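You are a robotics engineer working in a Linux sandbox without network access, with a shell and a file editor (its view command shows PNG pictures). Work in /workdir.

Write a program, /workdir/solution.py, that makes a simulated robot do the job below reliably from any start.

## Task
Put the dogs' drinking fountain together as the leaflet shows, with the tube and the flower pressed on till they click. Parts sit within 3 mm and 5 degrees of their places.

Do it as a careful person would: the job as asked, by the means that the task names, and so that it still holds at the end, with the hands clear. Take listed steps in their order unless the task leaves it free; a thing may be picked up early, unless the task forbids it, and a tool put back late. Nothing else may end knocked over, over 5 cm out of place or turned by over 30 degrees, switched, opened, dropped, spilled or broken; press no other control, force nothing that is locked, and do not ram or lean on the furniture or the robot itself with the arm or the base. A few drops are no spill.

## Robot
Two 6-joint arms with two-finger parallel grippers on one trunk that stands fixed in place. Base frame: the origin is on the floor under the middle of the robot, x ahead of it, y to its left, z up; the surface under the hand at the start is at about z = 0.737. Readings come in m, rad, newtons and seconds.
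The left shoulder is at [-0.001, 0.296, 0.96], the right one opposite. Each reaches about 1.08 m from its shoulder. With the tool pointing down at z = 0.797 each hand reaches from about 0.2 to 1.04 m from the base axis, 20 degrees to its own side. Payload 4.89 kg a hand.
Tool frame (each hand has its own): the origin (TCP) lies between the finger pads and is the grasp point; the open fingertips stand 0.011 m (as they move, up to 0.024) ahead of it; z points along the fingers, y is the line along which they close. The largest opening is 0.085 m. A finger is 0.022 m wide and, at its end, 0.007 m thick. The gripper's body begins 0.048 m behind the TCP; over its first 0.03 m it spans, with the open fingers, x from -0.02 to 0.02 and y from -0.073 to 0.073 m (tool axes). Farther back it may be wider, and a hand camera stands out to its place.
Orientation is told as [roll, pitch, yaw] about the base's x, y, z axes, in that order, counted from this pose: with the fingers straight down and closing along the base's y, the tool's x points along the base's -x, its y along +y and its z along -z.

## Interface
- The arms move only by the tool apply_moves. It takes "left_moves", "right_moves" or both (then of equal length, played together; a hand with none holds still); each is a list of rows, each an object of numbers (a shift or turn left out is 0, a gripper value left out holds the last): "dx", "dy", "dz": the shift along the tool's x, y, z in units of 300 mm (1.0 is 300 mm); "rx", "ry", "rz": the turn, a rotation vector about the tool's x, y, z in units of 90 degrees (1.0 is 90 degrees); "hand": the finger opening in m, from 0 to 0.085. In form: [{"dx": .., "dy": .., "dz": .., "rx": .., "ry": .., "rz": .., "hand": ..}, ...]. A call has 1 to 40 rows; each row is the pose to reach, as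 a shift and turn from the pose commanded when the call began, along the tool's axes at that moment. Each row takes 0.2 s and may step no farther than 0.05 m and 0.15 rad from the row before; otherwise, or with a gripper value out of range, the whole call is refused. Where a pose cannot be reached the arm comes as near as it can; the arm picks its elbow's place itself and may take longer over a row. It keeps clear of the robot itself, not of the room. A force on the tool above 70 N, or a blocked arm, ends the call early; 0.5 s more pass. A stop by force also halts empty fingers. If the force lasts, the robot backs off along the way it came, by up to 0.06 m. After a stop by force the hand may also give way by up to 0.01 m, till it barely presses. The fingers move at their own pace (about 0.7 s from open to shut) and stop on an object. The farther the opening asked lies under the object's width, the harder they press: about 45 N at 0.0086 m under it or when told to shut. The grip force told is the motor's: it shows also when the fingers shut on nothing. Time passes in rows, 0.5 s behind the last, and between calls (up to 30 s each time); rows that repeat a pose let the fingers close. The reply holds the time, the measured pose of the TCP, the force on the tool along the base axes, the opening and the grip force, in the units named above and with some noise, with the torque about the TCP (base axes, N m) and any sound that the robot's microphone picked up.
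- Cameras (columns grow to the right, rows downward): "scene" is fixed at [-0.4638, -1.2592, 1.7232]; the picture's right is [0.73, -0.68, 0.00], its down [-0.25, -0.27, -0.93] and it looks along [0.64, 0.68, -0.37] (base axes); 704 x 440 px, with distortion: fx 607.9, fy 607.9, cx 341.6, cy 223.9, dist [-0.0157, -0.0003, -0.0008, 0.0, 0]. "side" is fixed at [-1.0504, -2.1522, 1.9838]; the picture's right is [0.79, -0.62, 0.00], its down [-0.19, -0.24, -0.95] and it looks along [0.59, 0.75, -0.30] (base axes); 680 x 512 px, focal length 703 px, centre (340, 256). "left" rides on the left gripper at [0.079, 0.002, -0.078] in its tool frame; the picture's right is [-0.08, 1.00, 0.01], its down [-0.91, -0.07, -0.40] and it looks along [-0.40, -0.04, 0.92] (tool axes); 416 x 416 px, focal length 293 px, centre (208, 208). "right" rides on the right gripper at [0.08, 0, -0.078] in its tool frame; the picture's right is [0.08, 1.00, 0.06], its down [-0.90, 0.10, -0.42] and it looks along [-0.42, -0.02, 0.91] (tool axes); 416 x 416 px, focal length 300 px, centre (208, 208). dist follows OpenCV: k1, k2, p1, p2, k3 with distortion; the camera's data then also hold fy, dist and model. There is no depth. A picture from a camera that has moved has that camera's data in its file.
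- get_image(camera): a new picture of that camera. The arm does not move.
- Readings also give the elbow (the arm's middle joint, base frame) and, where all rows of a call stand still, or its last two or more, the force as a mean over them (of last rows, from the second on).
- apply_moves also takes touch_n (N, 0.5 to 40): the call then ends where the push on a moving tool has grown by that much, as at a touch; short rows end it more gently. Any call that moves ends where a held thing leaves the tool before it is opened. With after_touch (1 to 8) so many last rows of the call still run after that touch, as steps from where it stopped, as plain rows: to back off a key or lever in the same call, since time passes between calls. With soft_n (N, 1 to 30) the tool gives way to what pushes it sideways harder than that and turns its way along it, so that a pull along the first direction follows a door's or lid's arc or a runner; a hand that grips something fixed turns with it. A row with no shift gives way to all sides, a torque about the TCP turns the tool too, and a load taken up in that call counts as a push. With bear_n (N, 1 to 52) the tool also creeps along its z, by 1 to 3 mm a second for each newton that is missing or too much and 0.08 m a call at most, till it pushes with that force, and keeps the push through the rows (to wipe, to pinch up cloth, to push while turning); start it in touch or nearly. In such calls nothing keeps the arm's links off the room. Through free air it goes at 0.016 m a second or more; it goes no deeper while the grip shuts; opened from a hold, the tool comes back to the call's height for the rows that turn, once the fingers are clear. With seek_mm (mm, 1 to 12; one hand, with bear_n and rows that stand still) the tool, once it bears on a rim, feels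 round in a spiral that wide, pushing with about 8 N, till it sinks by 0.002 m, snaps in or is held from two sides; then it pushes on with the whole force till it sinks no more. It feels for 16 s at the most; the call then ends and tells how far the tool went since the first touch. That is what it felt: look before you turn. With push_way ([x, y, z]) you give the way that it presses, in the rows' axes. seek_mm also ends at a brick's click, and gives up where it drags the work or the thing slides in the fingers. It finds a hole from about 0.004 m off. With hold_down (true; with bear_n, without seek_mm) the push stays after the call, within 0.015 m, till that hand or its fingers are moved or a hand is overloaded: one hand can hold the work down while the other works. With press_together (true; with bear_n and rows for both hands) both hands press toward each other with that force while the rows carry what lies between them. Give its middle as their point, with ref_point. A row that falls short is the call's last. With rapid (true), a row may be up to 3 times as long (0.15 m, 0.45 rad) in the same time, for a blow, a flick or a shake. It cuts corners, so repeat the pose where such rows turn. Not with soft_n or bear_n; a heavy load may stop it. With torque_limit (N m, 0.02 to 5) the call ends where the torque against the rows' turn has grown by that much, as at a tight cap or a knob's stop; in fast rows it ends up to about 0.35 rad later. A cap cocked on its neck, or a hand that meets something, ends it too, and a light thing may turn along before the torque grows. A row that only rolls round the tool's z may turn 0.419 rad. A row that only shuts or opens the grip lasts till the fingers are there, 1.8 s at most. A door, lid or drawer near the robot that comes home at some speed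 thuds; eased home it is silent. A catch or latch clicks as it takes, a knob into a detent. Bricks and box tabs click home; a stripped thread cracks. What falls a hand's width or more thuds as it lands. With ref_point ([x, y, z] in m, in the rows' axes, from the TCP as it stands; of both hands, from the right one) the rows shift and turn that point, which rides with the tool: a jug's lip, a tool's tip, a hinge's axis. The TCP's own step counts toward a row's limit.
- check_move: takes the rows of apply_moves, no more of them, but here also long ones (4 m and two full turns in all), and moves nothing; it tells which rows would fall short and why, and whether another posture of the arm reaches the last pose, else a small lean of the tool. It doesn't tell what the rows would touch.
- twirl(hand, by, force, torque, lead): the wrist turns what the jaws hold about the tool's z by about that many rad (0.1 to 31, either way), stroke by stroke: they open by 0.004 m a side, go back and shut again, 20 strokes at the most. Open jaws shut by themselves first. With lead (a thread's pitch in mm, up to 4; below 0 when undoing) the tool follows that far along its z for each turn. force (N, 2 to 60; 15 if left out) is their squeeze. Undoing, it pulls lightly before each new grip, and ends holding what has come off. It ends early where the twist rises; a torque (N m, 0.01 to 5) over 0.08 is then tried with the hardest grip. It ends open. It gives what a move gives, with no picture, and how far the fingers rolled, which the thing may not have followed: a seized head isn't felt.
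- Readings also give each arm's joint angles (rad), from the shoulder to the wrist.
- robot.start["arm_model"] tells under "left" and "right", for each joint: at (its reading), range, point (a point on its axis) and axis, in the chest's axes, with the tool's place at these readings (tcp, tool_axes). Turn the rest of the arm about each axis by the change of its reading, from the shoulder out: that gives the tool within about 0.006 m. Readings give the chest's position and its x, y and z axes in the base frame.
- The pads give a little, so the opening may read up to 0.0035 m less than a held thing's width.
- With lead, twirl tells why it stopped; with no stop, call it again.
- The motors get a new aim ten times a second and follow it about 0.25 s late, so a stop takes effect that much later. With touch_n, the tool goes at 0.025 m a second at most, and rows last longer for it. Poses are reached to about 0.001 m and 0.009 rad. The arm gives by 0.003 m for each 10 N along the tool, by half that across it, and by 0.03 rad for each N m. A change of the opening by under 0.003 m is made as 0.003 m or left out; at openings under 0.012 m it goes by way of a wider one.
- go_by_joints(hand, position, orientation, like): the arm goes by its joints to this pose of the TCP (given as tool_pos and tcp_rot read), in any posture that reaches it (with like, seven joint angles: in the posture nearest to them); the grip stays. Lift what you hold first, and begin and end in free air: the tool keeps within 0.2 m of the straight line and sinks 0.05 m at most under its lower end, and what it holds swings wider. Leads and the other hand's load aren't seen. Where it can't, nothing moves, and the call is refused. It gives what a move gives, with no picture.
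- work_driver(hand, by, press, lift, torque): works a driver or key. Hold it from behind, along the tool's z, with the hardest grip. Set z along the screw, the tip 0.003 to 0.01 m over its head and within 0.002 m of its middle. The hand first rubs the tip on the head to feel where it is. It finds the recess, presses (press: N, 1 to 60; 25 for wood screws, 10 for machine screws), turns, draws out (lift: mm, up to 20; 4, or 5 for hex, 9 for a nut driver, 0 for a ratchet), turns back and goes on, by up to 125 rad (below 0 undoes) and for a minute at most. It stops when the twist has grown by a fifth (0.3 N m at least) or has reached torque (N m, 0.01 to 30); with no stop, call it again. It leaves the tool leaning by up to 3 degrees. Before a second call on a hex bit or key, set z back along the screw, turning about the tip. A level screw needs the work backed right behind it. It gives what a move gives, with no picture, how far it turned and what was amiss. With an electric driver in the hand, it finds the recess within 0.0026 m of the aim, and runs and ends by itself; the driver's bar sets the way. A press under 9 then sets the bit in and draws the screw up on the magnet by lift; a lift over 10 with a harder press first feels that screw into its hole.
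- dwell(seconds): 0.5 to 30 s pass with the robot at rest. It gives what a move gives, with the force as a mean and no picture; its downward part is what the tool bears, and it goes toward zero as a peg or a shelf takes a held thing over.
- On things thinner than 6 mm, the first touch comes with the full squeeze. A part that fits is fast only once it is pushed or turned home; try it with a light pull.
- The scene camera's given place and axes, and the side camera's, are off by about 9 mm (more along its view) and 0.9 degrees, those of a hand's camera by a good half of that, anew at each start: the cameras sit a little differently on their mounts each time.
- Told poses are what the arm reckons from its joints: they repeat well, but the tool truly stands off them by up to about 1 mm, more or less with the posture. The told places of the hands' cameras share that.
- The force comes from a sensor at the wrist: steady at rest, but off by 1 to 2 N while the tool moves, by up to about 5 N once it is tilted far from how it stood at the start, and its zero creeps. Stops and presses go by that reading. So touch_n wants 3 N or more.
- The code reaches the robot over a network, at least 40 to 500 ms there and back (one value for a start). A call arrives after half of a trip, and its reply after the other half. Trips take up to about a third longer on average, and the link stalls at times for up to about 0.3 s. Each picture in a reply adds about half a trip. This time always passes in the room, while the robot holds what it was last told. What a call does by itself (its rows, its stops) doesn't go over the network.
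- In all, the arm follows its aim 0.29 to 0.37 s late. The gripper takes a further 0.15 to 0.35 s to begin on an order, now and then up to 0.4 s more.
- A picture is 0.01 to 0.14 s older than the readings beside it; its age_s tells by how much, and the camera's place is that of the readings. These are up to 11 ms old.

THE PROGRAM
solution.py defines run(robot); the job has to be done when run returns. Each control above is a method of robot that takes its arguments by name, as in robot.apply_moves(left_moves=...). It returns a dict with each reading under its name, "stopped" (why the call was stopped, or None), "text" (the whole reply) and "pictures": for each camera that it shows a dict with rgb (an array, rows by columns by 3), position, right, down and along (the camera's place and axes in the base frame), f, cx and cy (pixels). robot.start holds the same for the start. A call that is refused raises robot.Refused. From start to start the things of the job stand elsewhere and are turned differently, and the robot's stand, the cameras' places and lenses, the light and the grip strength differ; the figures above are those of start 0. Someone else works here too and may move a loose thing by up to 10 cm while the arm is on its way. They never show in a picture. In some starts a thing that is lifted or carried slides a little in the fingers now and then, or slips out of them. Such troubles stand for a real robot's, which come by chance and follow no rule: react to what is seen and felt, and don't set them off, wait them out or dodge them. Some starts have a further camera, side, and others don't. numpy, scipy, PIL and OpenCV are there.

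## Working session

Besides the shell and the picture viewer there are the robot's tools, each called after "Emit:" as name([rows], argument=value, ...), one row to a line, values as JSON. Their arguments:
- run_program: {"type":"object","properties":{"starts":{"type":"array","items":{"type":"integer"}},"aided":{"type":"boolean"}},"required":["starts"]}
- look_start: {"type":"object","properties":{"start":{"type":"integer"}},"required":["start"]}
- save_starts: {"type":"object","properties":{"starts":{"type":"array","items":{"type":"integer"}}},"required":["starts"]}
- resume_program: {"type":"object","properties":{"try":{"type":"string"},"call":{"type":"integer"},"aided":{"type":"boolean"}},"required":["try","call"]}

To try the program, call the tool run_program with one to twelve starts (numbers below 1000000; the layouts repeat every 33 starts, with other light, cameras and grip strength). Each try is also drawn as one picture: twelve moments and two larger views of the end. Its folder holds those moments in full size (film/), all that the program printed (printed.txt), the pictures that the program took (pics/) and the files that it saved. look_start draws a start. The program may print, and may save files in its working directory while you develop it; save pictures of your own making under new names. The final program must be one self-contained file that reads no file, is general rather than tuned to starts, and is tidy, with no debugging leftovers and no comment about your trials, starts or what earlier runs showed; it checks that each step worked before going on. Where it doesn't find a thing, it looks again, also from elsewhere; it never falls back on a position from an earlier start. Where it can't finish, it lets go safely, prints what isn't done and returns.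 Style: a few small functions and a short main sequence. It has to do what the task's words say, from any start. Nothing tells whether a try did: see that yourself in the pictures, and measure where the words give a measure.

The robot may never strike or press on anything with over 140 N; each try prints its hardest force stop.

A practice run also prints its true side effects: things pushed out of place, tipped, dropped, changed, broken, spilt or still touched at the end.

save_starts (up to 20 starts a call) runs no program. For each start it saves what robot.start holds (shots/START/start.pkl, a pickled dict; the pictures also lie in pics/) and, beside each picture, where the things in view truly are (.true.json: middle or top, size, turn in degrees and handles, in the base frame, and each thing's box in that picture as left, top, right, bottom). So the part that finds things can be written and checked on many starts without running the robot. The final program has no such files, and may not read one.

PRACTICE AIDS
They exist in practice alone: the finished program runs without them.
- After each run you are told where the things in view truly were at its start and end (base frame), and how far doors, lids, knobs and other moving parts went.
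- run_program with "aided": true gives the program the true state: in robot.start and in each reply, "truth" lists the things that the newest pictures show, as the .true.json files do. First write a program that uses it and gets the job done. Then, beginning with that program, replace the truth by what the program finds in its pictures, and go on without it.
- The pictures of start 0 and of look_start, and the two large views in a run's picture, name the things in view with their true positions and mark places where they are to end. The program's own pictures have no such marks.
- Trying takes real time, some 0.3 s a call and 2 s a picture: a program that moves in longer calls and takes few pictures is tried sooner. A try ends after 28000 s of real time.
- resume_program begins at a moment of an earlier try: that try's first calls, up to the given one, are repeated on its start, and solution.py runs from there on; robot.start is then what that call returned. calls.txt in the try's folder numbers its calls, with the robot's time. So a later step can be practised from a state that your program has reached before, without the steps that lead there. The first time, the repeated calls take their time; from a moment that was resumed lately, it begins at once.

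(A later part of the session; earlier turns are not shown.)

```bash
cd /workdir/dev; cat p3_task.py; echo ------; cat c183d.py
```

```text
# ---------------------------------------------------------------- the bench

def facing():
    """The basin's pose, turned so that its x points away from the robot."""
    return frame(BASIN.pose[:3, 3], turn(np.arctan2(BASIN.pose[1, 3], BASIN.pose[0, 3]) * UP))


def places():
    """Points on the table, beside and before the basin, around which to look for parts."""
    return carried(facing(), np.array([(-0.02, 0.26, 0), (0.08, -0.29, 0), (-0.15, -0.27, 0), (-0.15, 0.1, 0)]))


def leftward(arm, pose):
    """How far left of the basin, where the wall is, the wrist comes at this pose."""
    return carried(np.linalg.inv(facing()), arm.wrist(pose))[:, 1].max()


def viewpoint(bench, arm, target, distance, swing, lean):
    """A pose, as near to this distance, swing and lean (in degrees) as may be, that aims the camera at the target."""
    options = np.array(list(product(range(swing - 90, swing + 91, 15), range(-20, 46, 5), (0, 0.04, 0.08))))
    for swing, lean, extra in options[np.argsort(abs(options - (swing, lean, 0)) @ (3, 1, 600))]:
        axes = leaning(arm.bearing(target) + swing * DEG, lean * DEG)
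        pose = frame(target - axes @ (arm.mount[:3, 3] + (distance + extra) * arm.mount[:3, 2]), axes)
        if arm.reaches(pose) and leftward(arm, pose) < ELBOW_ROOM and room(bench, arm, None, pose, 0.085) > 0.015:
            return pose
    raise Trouble(f'the {arm.side} hand cannot look at {target.round(2)}')


class Bench:
    """Both arms and what is known of the things on the table."""

    def __init__(self, robot):
        self.left, self.right = self.arms = Arm(robot, 'left'), Arm(robot, 'right')
        self.table, self.wall = TABLE, ELBOW_ROOM + 0.1
        self.fitted, self.tried = [BASIN], []
        for part in (BASIN,) + LEAFLET:
            part.pose, part.astray, part.clicked, part.misses = None, False, False, 0

    def others(self, part):
        return [other for other in (BASIN,) + LEAFLET if other is not part and other.pose is not None]

    def nearest(self, pose):
        """The arms, the one nearer to the pose first."""
        return sorted(self.arms, key=lambda arm: np.linalg.norm(pose[:3, 3] - arm.shoulder))

    def park(self, arm):
        """Draws the hand back toward its shoulder, out of the other's way and off the wall."""
        way = unit((BASIN.pose[:3, 3] - arm.shoulder) * (1, 1, 0))
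        spot = arm.shoulder + 0.34 * turn((arm is self.right) * -45 * DEG * UP) @ way + 0.08 * UP
        if np.linalg.norm(arm.pose[:3, 3] - spot) > 0.02:
            self.cross(arm, frame(spot, leaning(arm.bearing(spot), 0)))

    def overhead(self, arm, pose):
        """The pose lifted clear of all things, and drawn in where that is out of reach."""
        pose = raised(pose, self.table + 0.19)
        excess = max(0, arm.posture(pose)[0] - 0.808)
        return shifted(pose, 1.1 * excess * unit((arm.shoulder - pose[:3, 3]) * (1, 1, 0)))

    def cross(self, arm, pose, gap=0.085):
        """Takes the empty hand over all things to the pose."""
        if arm.aim[2, 3] < self.table + 0.15:
            arm.move(self.overhead(arm, arm.aim))
        arm.unwind(pose)
        arm.move(self.overhead(arm, arm.aim), self.overhead(arm, pose), pose, gap=gap)

    def travel(self, arm, pose, gap=0.085):
        """Like cross, with the other hand parked first."""
        self.park(self.left if arm is self.right else self.right)
        self.cross(arm, pose, gap)

    def let_go(self, arm):
        """Eases off, opens the fingers a little and lifts the hand clear."""
        if arm.aim[2, 3] < arm.pose[2, 3] - MM:
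            arm.move(raised(arm.aim, arm.pose[2, 3]))
        arm.set_gap(arm.gap + 12 * MM)
        arm.move(self.overhead(arm, shifted(arm.aim, 0.04 * UP)), step=0.025)

    def view(self, arm, target, distance, swing=0, lean=0):
        self.travel(arm, viewpoint(self, arm, target, distance, swing, lean))
        return arm.look()

    def views(self, target, distance, swings):
        """Pictures of the target by the nearer hand from several sides, given in degrees; steep ones in the basin."""
        arm, inside = self.nearest(frame(target))[0], apart(frame(target), BASIN.pose) < BASIN.radius
        return [self.view(arm, target, distance, swing, 15 if swing and not inside else -10) for swing in swings]

    def fountain(self):
        """The fitted parts as one shape."""
        shape = Part('fountain', np.vstack([part.rings + part.seat * np.array([0, 0, 1, 1, 0])
                                            for part in self.fitted]) / MM, hue=BASIN.hue)
        shape.pose = BASIN.pose
        return shape


def find_basin(bench):
    """Turns the hand cameras over the table from where they are until one sees the basin."""
    for heading, arm in product((25, 0, 50, -25), (bench.right, bench.left)):
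        arm.move(frame(arm.aim[:3, 3], leaning(-arm.sign * heading * DEG, 20 * DEG)))
        views = [arm.look()]
        eye, along = views[0].camera[:3, 3], views[0].camera[:3, 2]
        middle = eye + along * (TABLE - eye[2]) / along[2]
        pose, score = search(views, BASIN, middle, 0.45, np.arange(-0.03, 0.031, 0.01), play=10)
        if score > 0.5:
            BASIN.pose = pose
            return
    raise Trouble('the basin was not found')


def calibrate(bench):
    """Views the basin from several sides to find each camera's true mounting and the table's height."""
    find_basin(bench)
    for arm, doubt in zip(bench.nearest(BASIN.pose), (1.0, 0.5 * MM)):
        views, sightings = [], []
        for swing, lean in ((0, 35), (60, 20), (30, 0), (-30, 0), (-60, 20)):
            view = bench.view(arm, BASIN.pose[:3, 3] + 0.05 * UP, 0.28, swing, lean)
            pose, score = search([view], BASIN, BASIN.pose[:3, 3], 0.135, np.arange(-0.02, 0.021, 0.008), play=10)
            if score > 0.45:
                views.append(view)
                sightings.append(refine([view], BASIN, pose, freedom(10, 10, 2)))
        steady = [i for i, pose in enumerate(sightings) if apart(pose, sightings[-1]) < 0.035]
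        if len(steady) < 4:
            raise Trouble('the basin did not stay in sight')
        views, sightings = [views[i] for i in steady], [sightings[i] for i in steady]
        correction, pose = solve_mount(views, sightings, BASIN.pose, doubt)
        if min(support([view], BASIN, pose)[0] for view in views) < 0.55:
            raise Trouble('the basin moved while it was measured')
        arm.correction = correction
        if doubt > 0.1:
            BASIN.pose, bench.table = pose, pose[2, 3]
    return True


def survey(bench):
    """Looks over the table and notes where the loose parts stand."""
    scores = {part: 0.7 * part.sure for part in LEAFLET}
    for middle in places():
        views = bench.views(middle, 0.4, (-25, 25))
        finds = [(part, *search(views, part, middle, 0.24, (0, BOARD), [BASIN])) for part in LEAFLET]
        for part, pose, score in sorted(finds, key=lambda find: -find[2]):
            if score > scores[part] and all(apart(pose, other.pose) > other.radius for other in bench.others(part)):
                part.pose, scores[part] = pose, score
        if all(scores[part] > part.sure for part in LEAFLET):
            break
    return True


def guesses(bench, part, middles):
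    """Points where distant views, around one middle after the other, seem to show the part."""
    others = bench.others(part)
    for middle in middles:
        views = bench.views(middle, 0.36, (-45, 0, 45))
        for finds in (lambda: [search(views, part, middle, 0.22, (0, BOARD), others)],
                      lambda: hunt(views, part, middle, 0.18, others)[:5]):
            yield from (carried(pose, part.height / 2 * UP) for pose, score in finds() if score > 0.6 * part.sure)


def on_seat(views, part, others):
    """The part's best pose on its seat, and its support, with a bonus for being where it belongs."""
    poses = spins(part, shifted(BASIN.pose, part.seat * UP))
    pose, score = match(views, part, poses, grid(0.001, 0.001), freedom(1, 0.5, 1, 20), others)
    return vetted(views, part, pose, 1.25 * score)


def relocate(bench, part):
    """Searches for a part that was moved or has fallen, beginning where it was last, and looks closely at it."""
    last = [] if part.pose is None else [np.r_[part.pose[:2, 3], bench.table]]
    tried, finds, others, part.pose = [], [], bench.others(part), None
    for guess in guesses(bench, part, [*last, BASIN.pose[:3, 3], *places()]):
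        if all(np.linalg.norm(guess - old) > 0.02 for old in tried):
            tried.append(guess)
            views, under = bench.views(guess, 0.17 + 1.3 * part.radius, (-60, 0, 60)), np.r_[guess[:2], bench.table]
            pose, score = search(views, part, under, 0.03, (0, BOARD), others)
            finds += [(pose, score + 0.05), on_seat(views, part, others)] + hunt(views, part, under, 0.03, others)
            if best(finds)[1] > part.sure:
                break
    if best(finds)[1] < 0.8 * part.sure:
        raise Trouble(f'the {part.name} was not found')
    part.pose, part.astray = best(finds)[0], False


def sight(bench, views, part):
    """Updates a loose part's pose from views on the way to it."""
    levels, others = bench.table - part.pose[2, 3] + np.array([0, BOARD]), bench.others(part)
    if tilt(part.pose) < DEG and abs(levels).min() < 3 * MM:
        pose, score = match(views, part, spins(part, part.pose), grid(0.012, 0.0015, levels), freedom(5, 0.1, 0, 20),
                            others)
    else:
        pose, score = match(views, part, [part.pose], grid(0.003, 0.001), freedom(0.5, 0.5, 0.5, 2), others)
    if score < 0.3:
        raise Trouble(f'the {part.name} is not where it was')
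    part.pose = pose


def sight_fountain(bench, view, cover=(), doubt=0.0):
    """Updates the fountain's pose from a view in which parts may cover it, if it is off by more than doubt."""
    shape = bench.fountain()
    pose, score = match([view], shape, [shape.pose], grid(0.009, 0.0015), freedom(5, 0.02), cover)
    if score < 0.3:
        pose, score = match([view], shape, [shape.pose], grid(0.12, 0.003), freedom(5, 0.02), cover)
        if score < 0.45:
            raise Trouble('the basin is not where it was')
    if apart(pose, shape.pose) > doubt:
        for part in bench.fitted:
            part.pose = frame((*pose[:2, 3], bench.table + part.seat))


def sight_seat(bench, view, part):
    """Where the part's foot has to go: on the axis of its mate, as this view shows it."""
    sight_fountain(bench, view, [part])
    centre = BASIN.pose
    if part.mate:
        centre = refine([view], part.mate, part.mate.pose, freedom(1, 0.02), bench.others(part.mate), (2.5, 2, 1.5))
    return np.r_[centre[:2, 3], bench.table + part.seat]


def squashed(arm, part):
    """How the grip flattens the part, in the part's frame."""
    return np.diag([1, min(1, (arm.gap + MM) / part.width) if part is FOAM else 1, 1, 1])


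def check_grip(bench, arm, view, part, grip):
    """The held part's pose in the tool frame, measured anew since it may have slid in the fingers."""
    pose, flat, pivot = view.tool @ grip, squashed(arm, part), frame(part.grip_height * UP)
    spin = 5 * (part is FLOWER)
    swung = [pose @ nudged(pivot, (0, 0, 0, 0, angle * DEG, 0)) @ np.linalg.inv(pivot) @ flat
             for angle in range(-24, 25, 3)]
    slid, score = match([view], part, swung, grid(0.018, 0.001) @ pose[:3, [0, 2, 1]].T, freedom(2, 2, 3, spin),
                        bench.fitted, 10)
    still = match([view], part, [pose @ flat], np.zeros((1, 3)), freedom(0.2, 0.2, 0.2, spin), bench.fitted)
    pose, score = best([still, (slid, score - 0.07 - 0.3 * tilt(np.linalg.inv(pose) @ slid))])
    if not arm.holds(part) or score < 0.2 or part.hue and colour_share([view], part, pose)[0] < 0.3:
        raise Trouble(f'the {part.name} has slipped')
    part.pose = pose @ np.linalg.inv(flat)
    part.pose[:3, :3] = Rotation.from_matrix(part.pose[:3, :3]).as_matrix()
    return np.linalg.inv(view.tool) @ part.pose


def seated(bench, part):
    """Looks at the part on the fountain and tells whether it is home."""
    arm = min(bench.arms, key=lambda arm: apart(arm.pose, BASIN.pose))
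    view = bench.view(arm, BASIN.pose[:3, 3] + (part.seat + part.height) * UP, 0.24)
    if part is not DISH:
        sight_fountain(bench, view, [part])
    poses, others = spins(part, shifted(BASIN.pose, part.seat * UP)), bench.others(part)
    proud = match([view], part, poses, grid(0.004, 0.002, np.arange(0.004, 0.04, 0.003)), freedom(3, 3, 3, 20), others)
    part.pose, score = best([on_seat([view], part, others), vetted([view], part, *proud)])
    return score > 0.7 * part.sure and near_seat(part, 2.5 * MM, 4 * DEG)


def near_seat(part, height, angle):
    """Whether the part is on the fountain's axis, and no higher over its seat and no more tilted than this."""
    over = part.pose[2, 3] - BASIN.pose[2, 3] - part.seat
    return apart(part.pose, BASIN.pose) < 3 * MM and over < height and tilt(part.pose) < angle


# ---------------------------------------------------------------- planning

# The arm takes the part at the pose start, with the fingers opened to gap and the tool at grasp in the part's frame.
Route = namedtuple('Route', 'cost arm gap grasp start goal')
# How far the fingertips go past the place to hold, and how much wider than it they open, in mm; the best first.
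GRIPS = ((16, 18), (8, 12), (4, 8), (0, 8), (-4, 8), (-8, 8))


def cheapest(options):
    return min((option for option in options if option), key=lambda option: option[0], default=None)


def room(bench, arm, part, tool, gap, floor=0.0):
    """How far the hand and wrist stay from the things other than the part, and from a floor over the table."""
    wrist = arm.wrist(tool)
    if wrist[0, 0] > max(tool[0, 3] + 0.06, BASIN.pose[0, 3] + 0.08) or leftward(arm, tool) > bench.wall:
        return 0.0  # the leaflet and the wall are there
    points = np.vstack([carried(tool, gripper_points(gap)), wrist - 0.09 * UP])
    return min(clearance(points, bench.others(part)), 2 * (points[:, 2].min() - bench.table - floor))


def stances(bench, arm, part, pose, gap, grasp, beyond):
    """Costs and poses, spun about the part's axis, of the ways to have the part in this grasp at this pose."""
    floor = BOARD * (carried(pose, skin(part))[:, 2].min() > bench.table + BOARD / 2)
    for spin in range(0, 360, 60 if part is FLOWER else 15):
        spun = nudged(pose, (0, 0, 0, 0, 0, spin * DEG))
        tool = spun @ grasp
        slant = 180 - tilt(tool) / DEG
        above = shifted(tool, (carry_height(bench, part, pose) - pose[2, 3]) * UP)
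        if slant < 72 and arm.reaches(tool, backed(tool, 0.1), above, shifted(above, beyond * spun[:3, 0])):
            spare = min(room(bench, arm, part, backed(tool, distance), gap, floor) for distance in (0, 0.02, 0.04))
            repeats = sum(1 + (abs(tool[:3, 1] @ old[:3, 1]) > 0.8)
                          for who, what, old in bench.tried if (who, what) == (arm, part) and apart(tool, old) < 0.02)
            if spare > 1.5 * MM:
                roll = abs(arm.posture(tool)[1]) / DEG
                cramp = 3 * max(0, 8 - spare / MM) + 0.6 * max(0, leftward(arm, tool) - ELBOW_ROOM) / MM
                yield slant ** 2 / 30 + roll / 6 + cramp + 13 * repeats, spun


def plan(bench, part, goal, leans, beyond=0.0):
    """The cheapest route that brings the part to the goal pose, with a deep and wide grip if there is one."""
    for depth, margin in np.roll(GRIPS, -part.misses, axis=0) * MM:
        routes, gap = [], part.width + margin
        for arm, lean in product(bench.arms, leans):
            grasp = hold(part, lean * DEG, depth)
            start = cheapest(stances(bench, arm, part, part.pose, gap, grasp, 0))
            end = start and cheapest(stances(bench, arm, part, goal, gap, grasp, beyond))
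            if end:
                cost = start[0] + end[0] + 50 * np.linalg.norm(part.pose[:3, 3] - arm.shoulder) - depth / MM
                routes.append(Route(cost, arm, gap, grasp, start[1], end[1]))
        if routes:
            return cheapest(routes)


def choose_route(bench, part):
    """A route to the seat or, where that is awkward, to a free spot from which the part is easier to take."""
    upright = tilt(part.pose) < 10 * DEG
    direct = plan(bench, part, shifted(BASIN.pose, part.seat * UP), range(0 if upright else -20, 26, 5),
                  OVERSHOOT * part.wide)
    leans = range(0, 41, 5) if upright else range(-40, 41, 10) if part.wide else range(-150, 151, 15)
    spot = free_spot(bench, part)
    for slope, heading in [(0, 0)] + list(product(() if upright or part.wide else (55, 80, 90), (0, 90, -90))):
        goal = frame(spot, turn(heading * DEG * UP) @ turn((0, -slope * DEG, 0)))
        sunk = max(0, spot[2] - carried(goal, skin(part))[:, 2].min())
        relay = plan(bench, part, shifted(goal, sunk * UP), leans)
        if direct or relay:
            route = cheapest([direct, relay and relay._replace(cost=relay.cost + 35)])
            return route, route is direct
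    raise Trouble(f'the {part.name} cannot be reached')


def carry_height(bench, part, pose):
    """The height for the part's foot at which it clears all things, tilted as at this pose."""
    sag = part.radius * np.sin(tilt(pose)) + part.height * max(0, -pose[2, 2])
    return max(bench.table + (0.135 if TUBE in bench.fitted else 0.11) + sag, pose[2, 3])


def free_spot(bench, part):
    """A clear place on the table before the basin, which both hands reach."""
    def space(spot):
        return min([0.045] + [apart(frame(spot), other.pose) - other.radius - max(part.radius, part.height)
                              for other in bench.others(part) if other not in bench.fitted])

    return max(BASIN.pose[:3, 3] + circle(0.185, 0, (180 + np.array([0, -15, 15, -30, 30, -45, 45])) * DEG), key=space)


# ---------------------------------------------------------------- handling

def grip_depth(part, tool):
    """How far the closed fingertips are past the part's place to hold, at this tool pose."""
    return fingertip(part.width) - carried(np.linalg.inv(tool) @ part.pose, part.grip_height * UP)[2]


def close_in(bench, part, route):
    """Brings the open fingers around the part, watching it on the way; tells whether they got far enough."""
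    def tool(distance=0.0):
        spun = [nudged(part.pose, (0, 0, 0, 0, 0, spin * DEG)) for spin in range(0, 360, 60 if part is FLOWER else 1)]
        part.pose = max(spun, key=lambda pose: pose[:3, 0] @ route.start[:3, 0])
        return backed(part.pose @ route.grasp, distance)

    arm, views = route.arm, []
    bench.tried.append((arm, part, tool()))
    bench.travel(arm, tool(0.1), route.gap)
    for distance in (part.height - part.grip_height + 0.035, 0.012, min(0, grip_depth(part, tool()) - 3 * MM)):
        views.append(arm.look())
        sight(bench, views[-1:], part)
        sight(bench, views, part)
        arm.feel(tool(distance), 5, 4 * MM)
    if arm.stopped:
        arm.move(backed(arm.aim, MM))
    return grip_depth(part, arm.pose) > -5 * MM


def pick(bench, part, route):
    """Grips the part and returns its pose in the tool frame."""
    arm, around = route.arm, close_in(bench, part, route)
    if around:
        arm.set_gap(part.width - part.squeeze)
    if not (around and arm.holds(part)):
        part.misses += 1
        raise Trouble(f'the fingers missed the {part.name}')
    part.misses = 0
    view, flat, loose = arm.look(), squashed(arm, part), tilt(part.pose) > DEG
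    slack = freedom(2, 0.1 + 2 * loose, 3 * loose, 10 * (part is FLOWER))
    pose, _ = match([view], part, [part.pose @ flat], grid(0.002, 0.001), slack, bench.others(part))
    return np.linalg.inv(view.tool) @ pose @ np.linalg.inv(flat)


def carry(bench, arm, part, goal, grip):
    """Lifts the held part and takes it over the goal; returns a view from there."""
    try:
        for pose, step in ((arm.aim @ grip, 0.02), (goal, 0.03)):
            tool = raised(pose, carry_height(bench, part, pose)) @ np.linalg.inv(grip)
            arm.unwind(tool)
            arm.move(tool, step=step)
    finally:
        part.pose = arm.pose @ grip
    return arm.look()


def set_down(bench, arm, part, goal, grip):
    """Carries the held part to the goal on the table and lets go."""
    view = carry(bench, arm, part, goal, grip)
    with suppress(Trouble):  # however it hangs now, it is best let go near the table
        grip = check_grip(bench, arm, view, part, grip)
    tool, part.pose = goal @ np.linalg.inv(grip), goal
    arm.move(shifted(tool, 0.04 * UP), step=0.02)
    arm.feel(shifted(tool, -3 * MM * UP), 4)
    bench.let_go(arm)


def lower(bench, arm, part, goal, grip):
    """Lowers the held part to the goal, trying a little to each side where it catches."""
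    angles = np.arange(6) * 2.4
    end = (1.5 if part.wide else -3) * MM * UP  # the discs stop just short, so as not to bear on the brittle basin
    for i, aside in enumerate(np.vstack([np.zeros((2, 3)), circle(1.2 * MM, 0, angles), circle(2.2 * MM, 0, angles)])):
        home = shifted(goal, aside) @ np.linalg.inv(grip)
        if aside.any():
            arm.move(raised(home, arm.pose[2, 3] + 1.5 * MM))
        arm.feel(shifted(home, end), 6 if i else 4, 2.5 * MM)
        if (arm.pose @ grip)[2, 3] > goal[2, 3] + part.short and i % 4 == 1:
            grip = check_grip(bench, arm, arm.look(), part, grip)
        if (arm.pose @ grip)[2, 3] < goal[2, 3] + part.short:
            return
    raise Trouble(f'the {part.name} does not go down')


def hover(bench, arm, part, goal, grip, height):
    """The tool pose that has the held part over the goal, at this height over the table."""
    if room(bench, arm, part, goal @ np.linalg.inv(grip), arm.gap) <= 0:
        raise Trouble(f'the {part.name} sits askew in the fingers')
    return raised(goal, bench.table + height) @ np.linalg.inv(grip)


def line_up(bench, arm, part, goal, grip):
    """Brings the held part to just over the fountain; returns the goal and the grip as seen from there."""
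    view = carry(bench, arm, part, shifted(goal, OVERSHOOT * part.wide * goal[:3, 0]), grip)
    grip = check_grip(bench, arm, view, part, grip)
    if part.wide:
        with suppress(Trouble):  # the part may hide the basin altogether
            sight_fountain(bench, view, [part], doubt=6 * MM)
    if not part.wide or apart(goal, BASIN.pose) > 4 * MM:
        goal = frame(sight_seat(bench, view, part), goal[:3, :3])
    if part.entry < BASIN.height:
        arm.move(hover(bench, arm, part, goal, grip, 0.11))
        arm.feel(hover(bench, arm, part, goal, grip, part.entry + 0.02), 5, 5 * MM)
        view = arm.look()
        grip = check_grip(bench, arm, view, part, grip)
        goal = frame(sight_seat(bench, view, part), goal[:3, :3])
        if apart(goal, part.pose) > 0.02:
            raise Trouble('the basin has moved')
    arm.move(hover(bench, arm, part, goal, grip, part.entry + 0.008))
    return goal, grip


def insert(bench, arm, part, goal, grip):
    """Lines the held part up, lowers it home, presses it on if it clicks, and lets go."""
    goal, grip = line_up(bench, arm, part, goal, grip)
    clicks = arm.clicks
    lower(bench, arm, part, goal, grip)
    if part.clicks:
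        arm.feel(shifted(arm.aim, -0.017 * UP), 28, MM)
    elif part is not FOAM:  # centre it in its play, so that the offsets do not add up from part to part
        arm.move(shifted(arm.aim, (BASIN.pose - arm.pose @ grip)[:3, 3].clip(-2 * MM, 2 * MM) * (1, 1, 0)))
    part.pose = goal
    bench.let_go(arm)
    part.clicked = arm.clicks > clicks


def bring(bench, part):
    """Moves the part one leg of its way; tells whether that led to its seat."""
    route, to_seat = choose_route(bench, part)
    arm, goal = route.arm, route.goal
    if to_seat and part.wide:  # in the hand it would hide its seat
        bench.travel(arm, raised(goal, bench.table + 0.14) @ route.grasp)
        goal = frame(sight_seat(bench, arm.look(), part), goal[:3, :3])
    grip = pick(bench, part, route)
    origin = arm.pose @ grip
    try:
        (insert if to_seat else set_down)(bench, arm, part, goal, grip)
    except Trouble as trouble:
        if not arm.holds(part):
            raise
        print(f'Trouble: {trouble}; putting the {part.name} back')
        set_down(bench, arm, part, origin, grip)
        raise Trouble(f'the {part.name} has to be taken anew') from None
    part.astray = part is FLOWER or tilt(goal) > 10 * DEG  # it may tip over
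    return to_seat


def push_home(bench, part):
    """Presses on the part from above with the fingertips: lightly, or till it clicks."""
    top = BASIN.pose[:3, 3] + (part.seat + part.push_height) * UP
    for lean, arm in product(np.arange(0, 41, 5) * DEG, bench.nearest(BASIN.pose)):
        axes = leaning(arm.bearing(top), lean)
        tool = frame(top - axes @ (min(lean / 10, 0.01), 0, fingertip(part.push_gap)), axes)
        if arm.reaches(shifted(tool, 0.04 * UP)):
            break
    bench.travel(arm, shifted(tool, 0.04 * UP), part.push_gap)
    tool = shifted(tool, (sight_seat(bench, arm.look(), part) - top) * (1, 1, 0))
    arm.move(shifted(tool, 0.035 * UP))
    clicks = arm.clicks
    arm.feel(shifted(tool, -0.01 * UP), 10)
    for step in (MM, 3 * MM):
        if part.clicks and not part.clicked and arm.clicks == clicks:
            arm.feel(shifted(tool, -0.035 * UP), 40, step)
    arm.move(bench.overhead(arm, shifted(arm.aim, 0.04 * UP)))
    part.clicked |= arm.clicks > clicks


def fit(bench, part):
    """One go at bringing the part home; tells whether it is there."""
    def done():
        return seated(bench, part) and (part.clicked or not part.clicks)

    if part.astray or part.pose is None:
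        sight_fountain(bench, bench.views(BASIN.pose[:3, 3], 0.42, (0,))[0])
        relocate(bench, part)
    part.astray = True
    if not near_seat(part, 4 * MM, 5 * DEG) and not bring(bench, part):
        return False
    if done():
        return True
    if near_seat(part, part.short + 6 * MM, 12 * DEG):
        push_home(bench, part)
        if done():
            return True
    part.astray = True
    raise Trouble(f'the {part.name} did not go home')


def free_hands(bench):
    """Lets go and lifts the hands after a trouble, and keeps off the wall where it has blocked an arm."""
    for arm in bench.arms:
        if 'blocked' in arm.stopped and BASIN.pose is not None and leftward(arm, arm.pose) > ELBOW_ROOM:
            bench.wall = leftward(arm, arm.pose) - 0.03
        if arm.pose[2, 3] < bench.table + 0.18:
            with suppress(Trouble):
                bench.let_go(arm)


def persist(bench, step, *details):
    """Repeats a step until it has worked, freeing the hands after each trouble."""
    for _ in range(10):
        try:
            if step(bench, *details):
                return
        except Trouble as trouble:
            print('Trouble:', trouble)
            free_hands(bench)
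    raise Trouble('a step failed again and again')


def run(robot):
    bench = Bench(robot)
    try:
        persist(bench, calibrate)
        persist(bench, survey)
        for part in LEAFLET:
            persist(bench, fit, part)
            bench.fitted.append(part)
        for arm in bench.arms:
            bench.park(arm)
    except Trouble as trouble:
        print('Stopped:', trouble)
    missing = [part.name for part in LEAFLET if part not in bench.fitted]
    print('Not fitted: ' + ', '.join(missing) if missing else 'The fountain is complete.')
------
from c183b import *
ims=[]
for ks,g in (((123,126,129),(.769,-.272)),((242,245,248),(.753,-.283)),((357,360,363),(.76,-.27)),((540,543,546),(.755,-.273))):
    vs=V(*ks); t2,sc=match(vs,TUBE,cands,grid(.002,.001),freedom(2,2,3),others)
    print('true',carried(t2,.041*UP)*1000,round(tilt(t2)/DEG),round(sc,2),np.array([support([v],TUBE,t2,others)[0] for v in vs]),'col',np.array([colour_share([v],TUBE,t2)[0] for v in vs]),'noise',np.array([v.noise for v in vs]),'slid',support(vs,TUBE,t2,others,np.outer((-12,-6,6,12),MM*t2[:3,2])).mean().round(2))
    F=hunt(vs,TUBE,np.array([*g,T0]),.03,others)
    for p,s in F[:3]: print('   ',round(s,2),carried(p,.041*UP)*1000,round(tilt(p)/DEG))
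    if ks[0]==242: ims+=[crop(v,TUBE,t2,90,400,sh) for sh in (0,1) for v in vs]
ims+=[np.ascontiguousarray(pic(run,N[k])['rgb'][:400,:400,::-1]) for k in (327,519,303)]
mont(ims,3)
```

```bash
cd /workdir/dev; cat c183.py; echo -----; cat c183b.py; echo -----; cat rl.py; echo ----; cat ed.py; cat build.sh; time python c183d.py
```

```text
from pv import *
run='038_start183'
ns=sorted({int(os.path.basename(f).split('_')[0]) for f in glob.glob(f'/workdir/runs/{run}/pics/*.png')}-{0})
calls=[int(l.split()[0]) for l in open(f'/workdir/runs/{run}/calls.txt') if 'get_image' in l]
N=dict(zip(calls,ns))
if __name__=='__main__':
    print(len(ns),len(calls))
    mont([np.ascontiguousarray(pic(run,N[c])['rgb'][:,:,::-1]) for c in (97,99,101,103,105,108,111,114,117)],3)
-----
from c183 import *
import time
c,b=calib(run,'right',np.array([.762,-.07,.747])); print(b[:3,3])
BASIN.pose=b; T0=b[2,3]; off=b[:3,3]-(.762,-.07,.747)
for p in (PUMP,FOAM): p.pose=shifted(b,p.seat*UP)
for p,xyz in ((HOLDER,(.805,-.287,.755)),(CARTRIDGE,(.693,-.38,.755)),(DISH,(.869,.171,.755)),(FLOWER,(.56,-.29,.747))): p.pose=frame(xyz+off)
others=[BASIN,PUMP,FOAM,HOLDER,CARTRIDGE,DISH,FLOWER]
def V(*cs): return [View(pic(run,N[k]),nominal('right'),c,.085) for k in cs]
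vs=V(99,101,103)
mid=np.array([.751,-.279,.773])+off
cands=[]
for h in range(150,200,3):
  for s in (75,80,85,90):
    ax=turn(h*DEG*UP)@turn((0,s*DEG,0)); cands.append(frame(mid-ax[:,2]*.041,ax))
tp,sc=match(vs,TUBE,cands,grid(.002,.001),freedom(2,2,3),others)
if __name__=='__main__':
  print('true',tp[:3,3]*1000,tp[:3,2],tilt(tp)/DEG,sc,[support([v],TUBE,tp,others)[0].round(2) for v in vs],'col',[colour_share([v],TUBE,tp)[0].round(2) for v in vs])
  print('slid',support(vs,TUBE,tp,others,np.outer((-12,-6,6,12),MM*tp[:3,2])), 'coarse',support(vs,TUBE,tp,(),spacing=7*MM))
  t=time.time(); F=hunt(vs,TUBE,np.array([.815,-.40,T0]),.18,others); print(time.time()-t)
  for p,s in F: 
    d=np.linalg.norm(carried(p,.041*UP)-mid)
    if s>.28 or d<.05: print(round(s,2),carried(p,.041*UP)*1000,round(tilt(p)/DEG),round(d*1000))
  mont([crop(v,TUBE,tp,40,300,sh) for sh in (0,1) for v in vs]+[draw(v,[(TUBE,p) for p,s in F],sc=1) for v in vs],3)
-----
"""load a run's log: views by call number"""
import pickle,re,sys,glob
from clean import *
from mont import mont
np.set_printoptions(precision=2,suppress=True,linewidth=170)
PARTS={'fountain basin':BASIN,'fountain pump':PUMP,'foam sleeve':FOAM,'riser tube':TUBE,'filter holder':HOLDER,'carbon cartridge':CARTRIDGE,'drinking dish':DISH,'flower spout':FLOWER}
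BYNAME={p.name:p for p in PARTS.values()}; TN={p:n for n,p in PARTS.items()}
H={BASIN:80,PUMP:44,FOAM:24,TUBE:82,HOLDER:28,CARTRIDGE:18,DISH:32,FLOWER:28}
def vec(s): return np.array([float(x) for x in s.split()])
class Run:
    def __init__(s,name):
        s.dir='/workdir/runs/'+name; s.start,s.log=pickle.load(open(s.dir+'/log.pkl','rb')); s.txt=open(s.dir+'/log.txt').read().split('\n')
        s.corr={}
        for l in s.txt:
            m=re.match(r'\s+@(\d+) solve_mount \w+ \[(.*?)\] \[(.*?)\]',l)
            if m: s.corr[s.log[int(m[1])-1][1]['camera']]=nudged(np.eye(4),np.r_[vec(m[2]),vec(m[3])]/1000)
    def view(s,n):
        name,k,r=s.log[n-1]; h=k['camera']; last=next((x[2] for x in s.log[:n][::-1] if h+'_tool_pos' in x[2]),s.start)
        tool=frame(s.start[h+'_tool_pos'],Rotation.from_euler('xyz',s.start[h+'_tcp_rot']).as_matrix()@DOWN)
        v=View(r['pictures'][h],np.linalg.inv(tool)@camera_pose(s.start['pictures'].get(h) or s.log[h=='right'][2]['pictures'][h]),s.corr.get(h,np.eye(4)),last[h+'_finger_gap'])
        v.truth={PARTS[t['name']]:t for t in r.get('truth') or [] if t['name'] in PARTS}; v.n=n
        return v
    def last(s,n,k=3):
        return [s.view(i) for i in [i for i in range(1,n+1) if s.log[i-1][0]=='get_image'][-k:]]
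    def fits(s):
        out=[]
        for l in s.txt:
            m=re.match(r'\s+@(\d+) (match|search) (\w+) ([a-z ]+?) (\d\.\d\d) \[(.*?)\]',l)
            if m: out.append((int(m[1]),m[3],BYNAME.get(m[4],BASIN),float(m[5]),frame(vec(m[6])/1000)))
        return out
def draw(v,items,sc=2,box=None,others=(),gam=.7,mask=True):
    im=(255*(v.image[:,:,::-1].clip(0)/255)**gam).astype(np.uint8); im=cv2.resize(im,None,fx=sc,fy=sc,interpolation=cv2.INTER_CUBIC)
    if mask: cs,_=cv2.findContours(cv2.resize(v.free,None,fx=sc,fy=sc).astype(np.uint8),cv2.RETR_LIST,cv2.CHAIN_APPROX_SIMPLE); cv2.drawContours(im,cs,-1,(0,255,255),1)
    for p,pose in items:
        pts,_=v.contour(p,pose,[o for o in others if o is not p])
        for q in v.project(carried(pose,pts)): cv2.circle(im,tuple(np.round((q+.5)*sc-.5).clip(-999,9999).astype(int).tolist()),1 if sc>1.4 else 0,(0,0,255),-1)
    if box: im=im[int(box[0]*sc):int(box[1]*sc),int(box[2]*sc):int(box[3]*sc)]
    return im
def tpose(t,p):
    z=np.array(t.get('up',[0,0,1.]),float); z/=np.linalg.norm(z)
    ax=Rotation.align_vectors([z],[UP])[0].as_matrix()@turn([0,0,t['yaw']*DEG])
    return frame(t['centre']-z*H[p]/2000,ax)
def crop(v,p,pose,half=50,size=300,show=True):
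    c=v.project(carried(pose,np.array([[0,0,p.height/2]])))[0]; sc=size/2/half
    im=draw(v,[(p,pose)] if show else [],sc=sc,mask=False,gam=1); im=cv2.copyMakeBorder(im,size,size,size,size,0)
    x,y=((c+.5)*sc+size/2).astype(int).clip(0,im.shape[0]-size); return im[y:y+size,x:x+size]
----
def sub(f,a,b):
    s=open(f).read(); assert s.count(a)==1,(f,a,s.count(a)); open(f,'w').write(s.replace(a,b))
V,A,T,D='p1_vision.py','p2_arm.py','p3_task.py','p9_debug.py'
cd /workdir/dev; cat p1_vision.py p2_arm.py p3_task.py > clean.py; cat clean.py p9_debug.py > dbg.py
if [ "$1" = clean ]; then cp clean.py ../solution.py; else cp dbg.py ../solution.py; fi; python3 -c "import dbg"; date
[ 0.76 -0.07  0.75]
true [ 750.93 -279.42  772.96] 81 0.49 [0.53 0.34 0.44] col [0.87 0.87 0.87] noise [1.5  1.41 1.48] slid 0.24
    0.45 [ 773.69 -276.46  767.09] 87
    0.41 [ 761.83 -283.06  761.52] 91
    0.39 [ 770.73 -275.07  768.9 ] 76
true [ 750.94 -279.53  772.82] 81 0.47 [0.54 0.35 0.38] col [0.87 0.87 0.87] noise [1.47 1.46 1.47] slid 0.25
    0.38 [ 767.13 -287.31  766.15] 89
    0.36 [ 751.22 -282.36  761.79] 88
    0.35 [ 763.05 -276.05  768.22] 75
true [ 751.01 -279.53  773.13] 80 0.48 [0.52 0.31 0.44] col [0.87 0.87 0.87] noise [1.54 1.45 1.47] slid 0.25
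    0.49 [ 761.81 -278.81  768.44] 97
    0.43 [ 765.17 -274.44  767.  ] 90
    0.43 [ 765.35 -274.64  767.2 ] 89
true [ 750.95 -279.41  772.83] 81 0.47 [0.53 0.31 0.42] col [0.87 0.87 0.87] noise [1.5  1.41 1.5 ] slid 0.25
    0.42 [ 764.01 -276.73  763.33] 91
    0.38 [ 768.31 -276.73  765.87] 89
    0.33 [ 767.54 -286.55  765.6 ] 88
real	0m36.211s
user	0m36.314s
sys	0m0.104s
```

View /workdir/dev/m.png

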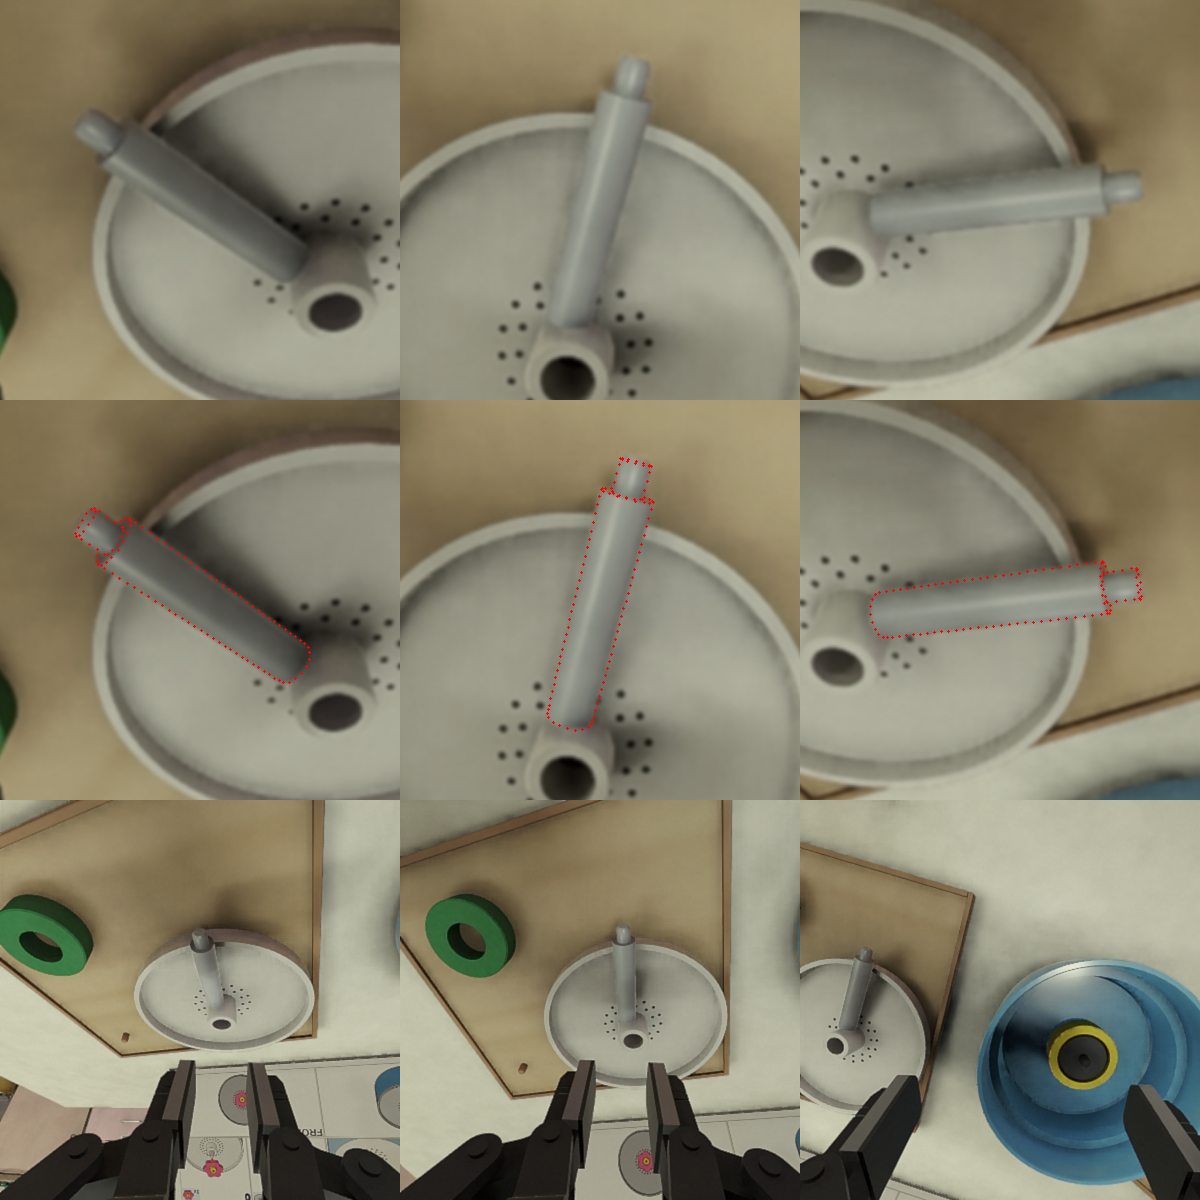

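```bash
cd /workdir; cat runs/038_start183/printed.txt; cat dev/pv.py
```

```text
Trouble: stopped in row 8 (right hand): the held thing left the tool; the commanded pose is now the measured one
Trouble: the riser tube is not where it was
Trouble: the riser tube is not where it was
Trouble: the riser tube is not where it was
Trouble: the riser tube is not where it was
Trouble: the riser tube is not where it was
Trouble: the riser tube is not where it was
Trouble: the riser tube is not where it was
Trouble: the riser tube is not where it was
Trouble: the riser tube is not where it was
Stopped: a step failed again and again
Not fitted: riser tube, filter holder, cartridge, drinking dish, flower
"""views from the pics folder of a clean run"""
from rl import *
import json,os
def pic(run,n):
    f=glob.glob(f'/workdir/runs/{run}/pics/{n:03d}_*.json'); f=[x for x in f if 'left' in x or 'right' in x][0]
    d=json.load(open(f)); d['rgb']=cv2.imread(f[:-4]+'png')[:,:,::-1]; return d
def nominal(side):
    return frame((0.08,0,-0.078),Rotation.from_matrix(np.array([[0,1,0],[-.91,0,-.42],[-.42,0,.91]]).T).as_matrix())
def calib(run,side,basin):
    ns=sorted(int(os.path.basename(f)[:3]) for f in glob.glob(f'/workdir/runs/{run}/pics/*_{side}.png'))[2:7]
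    vs,ss=[],[]
    for n in ns:
        v=View(pic(run,n),nominal(side),np.eye(4),0.085); p,s=search([v],BASIN,basin,0.04,np.arange(-0.02,0.021,0.008),play=10)
        if s>.45: vs.append(v); ss.append(refine([v],BASIN,p,freedom(10,10,2)))
    return solve_mount(vs,ss,frame(basin),1.)
```

```bash
cd /workdir/dev; ls ../runs | wc -l; for d in ../runs/0{19,20,21,22,23,25,27,28,30,37}_*; do [ -f $d/log.txt ] && { n=$(grep -c "hunt relocate riser" $d/log.txt); [ $n -gt 0 ] && echo $d $n; }; done; grep -m3 "hunt" ../runs/020_start38/log.txt | cut -c1-300; sed -n 1,200p p9_debug.py | cut -c1-220 | head -90
```

```text
201
../runs/020_start21 1
../runs/020_start38 10
../runs/020_start49 2
../runs/021_start21 1
../runs/021_start35 165
../runs/021_start38 3
../runs/022_start46 1
../runs/023_start55 16
../runs/023_start58 1
../runs/023_start60 1
../runs/023_start63 40
../runs/025_start116 1
../runs/025_start117 1
../runs/025_start118 1
../runs/025_start119 1
../runs/025_start122 1
../runs/025_start123 1
   @86 hunt relocate foam sleeve 0.89 [847.9  92.8 739.7] tilt 1.1 err [-0.4 -0.2 -0.3] ttilt 0
   @135 hunt relocate riser tube 0.43 [ 710.5 -452.3  733.5] tilt 59.8 err [-193.8  186.1    4.1] ttilt 87
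   @135 hunt guesses riser tube 0.48 [ 883.6 -550.2  757.7] tilt 102.6 err [-3.  15.9 -1.3] ttilt 87


# ---- development wrapper
import pickle as _pk, sys as _sys, traceback as _tb
np.set_printoptions(precision=1, suppress=True, linewidth=170)
_LOG, _TRUE, _OUT = [], {}, []
_NAMES = {'basin': 'fountain basin', 'fountain': 'fountain basin', 'pump': 'fountain pump', 'cartridge': 'carbon cartridge', 'flower': 'flower spout'}
def _p(*a): _OUT.append(' '.join(map(str, a)))
_print = print
def print(*a): _p('PRINT', *a); _print('[call %d]' % len(_LOG), *a)
def _who(n=2):
    f = _sys._getframe(n); out = []
    while f and f.f_code.co_name != 'run':
        if f.f_code.co_name not in ('play', 'picture', 'look', 'w', 'call', '<listcomp>', '<genexpr>', 'best', '<lambda>'): out.append(f.f_code.co_name)
        f = f.f_back
    return '<'.join(out[:3])
_DROPS = {}
def _force_drop(k):
    f = _sys._getframe()
    while f.f_code.co_name != 'carry': f = f.f_back
    part = f.f_locals['part']
    if f.f_locals['step'] == 0.03 and part.name in _DROPS:
        rows = list(k.values())[0]; n = int(_DROPS.pop(part.name) * len(rows)); _p('FORCED DROP', part.name, n, len(rows))
        rows[:] = rows[:max(n - 1, 0)] + [dict(r, hand=part.width + .01) for r in rows[max(n - 1, 0):n + 1] + [rows[min(n, len(rows) - 1)]] * 4]
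        _LATE.append(part)
_LATE = []
_move = Arm.move
def move(self, *a, **k):
    try: _move(self, *a, **k)
    finally:
        if _LATE: _LATE.clear(); self.aim = self.pose; raise Trouble('forced drop')
Arm.move = move
class _Rec:
    def __init__(s, robot):
        s.r, s.start, s.Refused = robot, robot.start, robot.Refused
        for t in robot.start.get('truth') or []: _TRUE[t['name']] = t
    def __getattr__(s, name):
        def call(**k):
            if name == 'apply_moves' and _DROPS and _who().startswith('move<move<carry'): _force_drop(k)
            r = getattr(s.r, name)(**k); _LOG.append((name, k, r))
            if r.get('pictures'):
                for t in r.get('truth') or []: _TRUE[t['name']] = t
            if name == 'apply_moves':
                h = 'left' if 'left_moves' in k else 'right'; st = r['stopped'] or ''
                _p('#%d' % len(_LOG), '%.0fs' % r['t'], h[0], _who().replace('move<move', 'move'), np.array(r[h + '_tool_pos']) * 1000, np.array(r[h + '_tcp_rot']) / DEG, 'F', np.array(r[h + '_force']), 'gap %.1f %.0fN' 
            return r
        return call
def _show(part, pose):
    if pose is None: return 'None'
    t = _TRUE.get(_NAMES.get(part.name, part.name)); s = '%s tilt %.1f' % (pose[:3, 3] * 1000, tilt(pose) / DEG)
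    H = {'basin': 80, 'fountain': 80, 'pump': 44, 'foam sleeve': 24, 'riser tube': 82, 'filter holder': 28, 'cartridge': 18, 'drinking dish': 32, 'flower': 28}[part.name]
    if t: s += ' err %s ttilt %s' % ((pose[:3, 3] + pose[:3, 2] * H / 2000 - t['centre']) * 1000, t['tilt'])
    return s
_FITS = []
def _wrap(name, fmt):
    f = globals().get(name)
    def w(*a, **k):
        r = f(*a, **k); who = _who()
        if not who.startswith(('search', 'match', 'hunt', 'settle')):
            _p('   @%d' % len(_LOG), name, who.split('<')[0], fmt(r, *a))
            if name in ('match', 'search', 'refine'): _FITS.append((len(_LOG), who, a[0], a[1], r if name == 'refine' else r[0]))
            if not _KEEP: _FITS.clear()
        return r
    if f: globals()[name] = w
_KEEP = False
_wrap('match', lambda r, v, p, *a: '%s %.2f %s' % (p.name, r[1], _show(p, r[0])))
_wrap('search', lambda r, v, p, *a: '%s %.2f %s' % (p.name, r[1], _show(p, r[0])))
_wrap('refine', lambda r, v, p, *a: '%s %s' % (p.name, _show(p, r)))
_wrap('solve_mount', lambda r, v, *a: '%s %s basin %s %s' % (r[0][:3, 3] * 1000, Rotation.from_matrix(r[0][:3, :3]).as_rotvec() * 1000, _show(BASIN, r[1]), [round(float(support([x], BASIN, r[1])[0]), 2) for x in v]))
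_wrap('hunt', lambda r, v, p, *a: '%s %.2f %s' % (p.name, best(r)[1], _show(p, best(r)[0])))
_wrap('settle', lambda r, v, p, *a: '%s %.2f %s' % (p.name, r[1], _show(p, r[0])))
_wrap('choose_route', lambda r, b, p, *a: p.name + ' %s cost %.0f %s lean %.0f gap %.0f goal tilt %.0f' % ('direct' if r[1] else 'relay', r[0].cost, r[0].arm.side, np.arctan2(r[0].grasp[0, 2], -r[0].grasp[2, 2]) / DEG, r
_wrap('check_grip', lambda r, b, a, v, p, g: '%s col %.2f %s' % ('SLID' if abs(r - g)[:3, 3].max() > .001 else 'SAME', colour_share([v], p, v.tool @ r)[0], _show(p, v.tool @ r)))
_wrap('seated', lambda r, *a: str(r))
_lower, _LOW = lower, set()
def lower(bench, arm, part, *a):
    if part.name in _LOW:
        _LOW.remove(part.name); _p('FORCED LOW DROP', part.name); arm.set_gap(part.width + .012); raise Trouble('low drop ' + part.name)
    return _lower(bench, arm, part, *a)
_LOWCHANCE = 0.0
_run = run
_CHANCE = 0.0
def run(robot):
    g = np.random.default_rng(int(abs(sum(robot.start['pictures']['left']['position'] if _CHANCE else [0])) * 1e6))
    _DROPS.update({p.name: g.uniform(0, 0.7) for p in LEAFLET if g.random() < _CHANCE})
    _LOW.update(p.name for p in LEAFLET if p is not TUBE and np.random.default_rng().random() < _LOWCHANCE)
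    try: _run(_Rec(robot))
    except Exception:
        print(_tb.format_exc()); raise
    finally:
```

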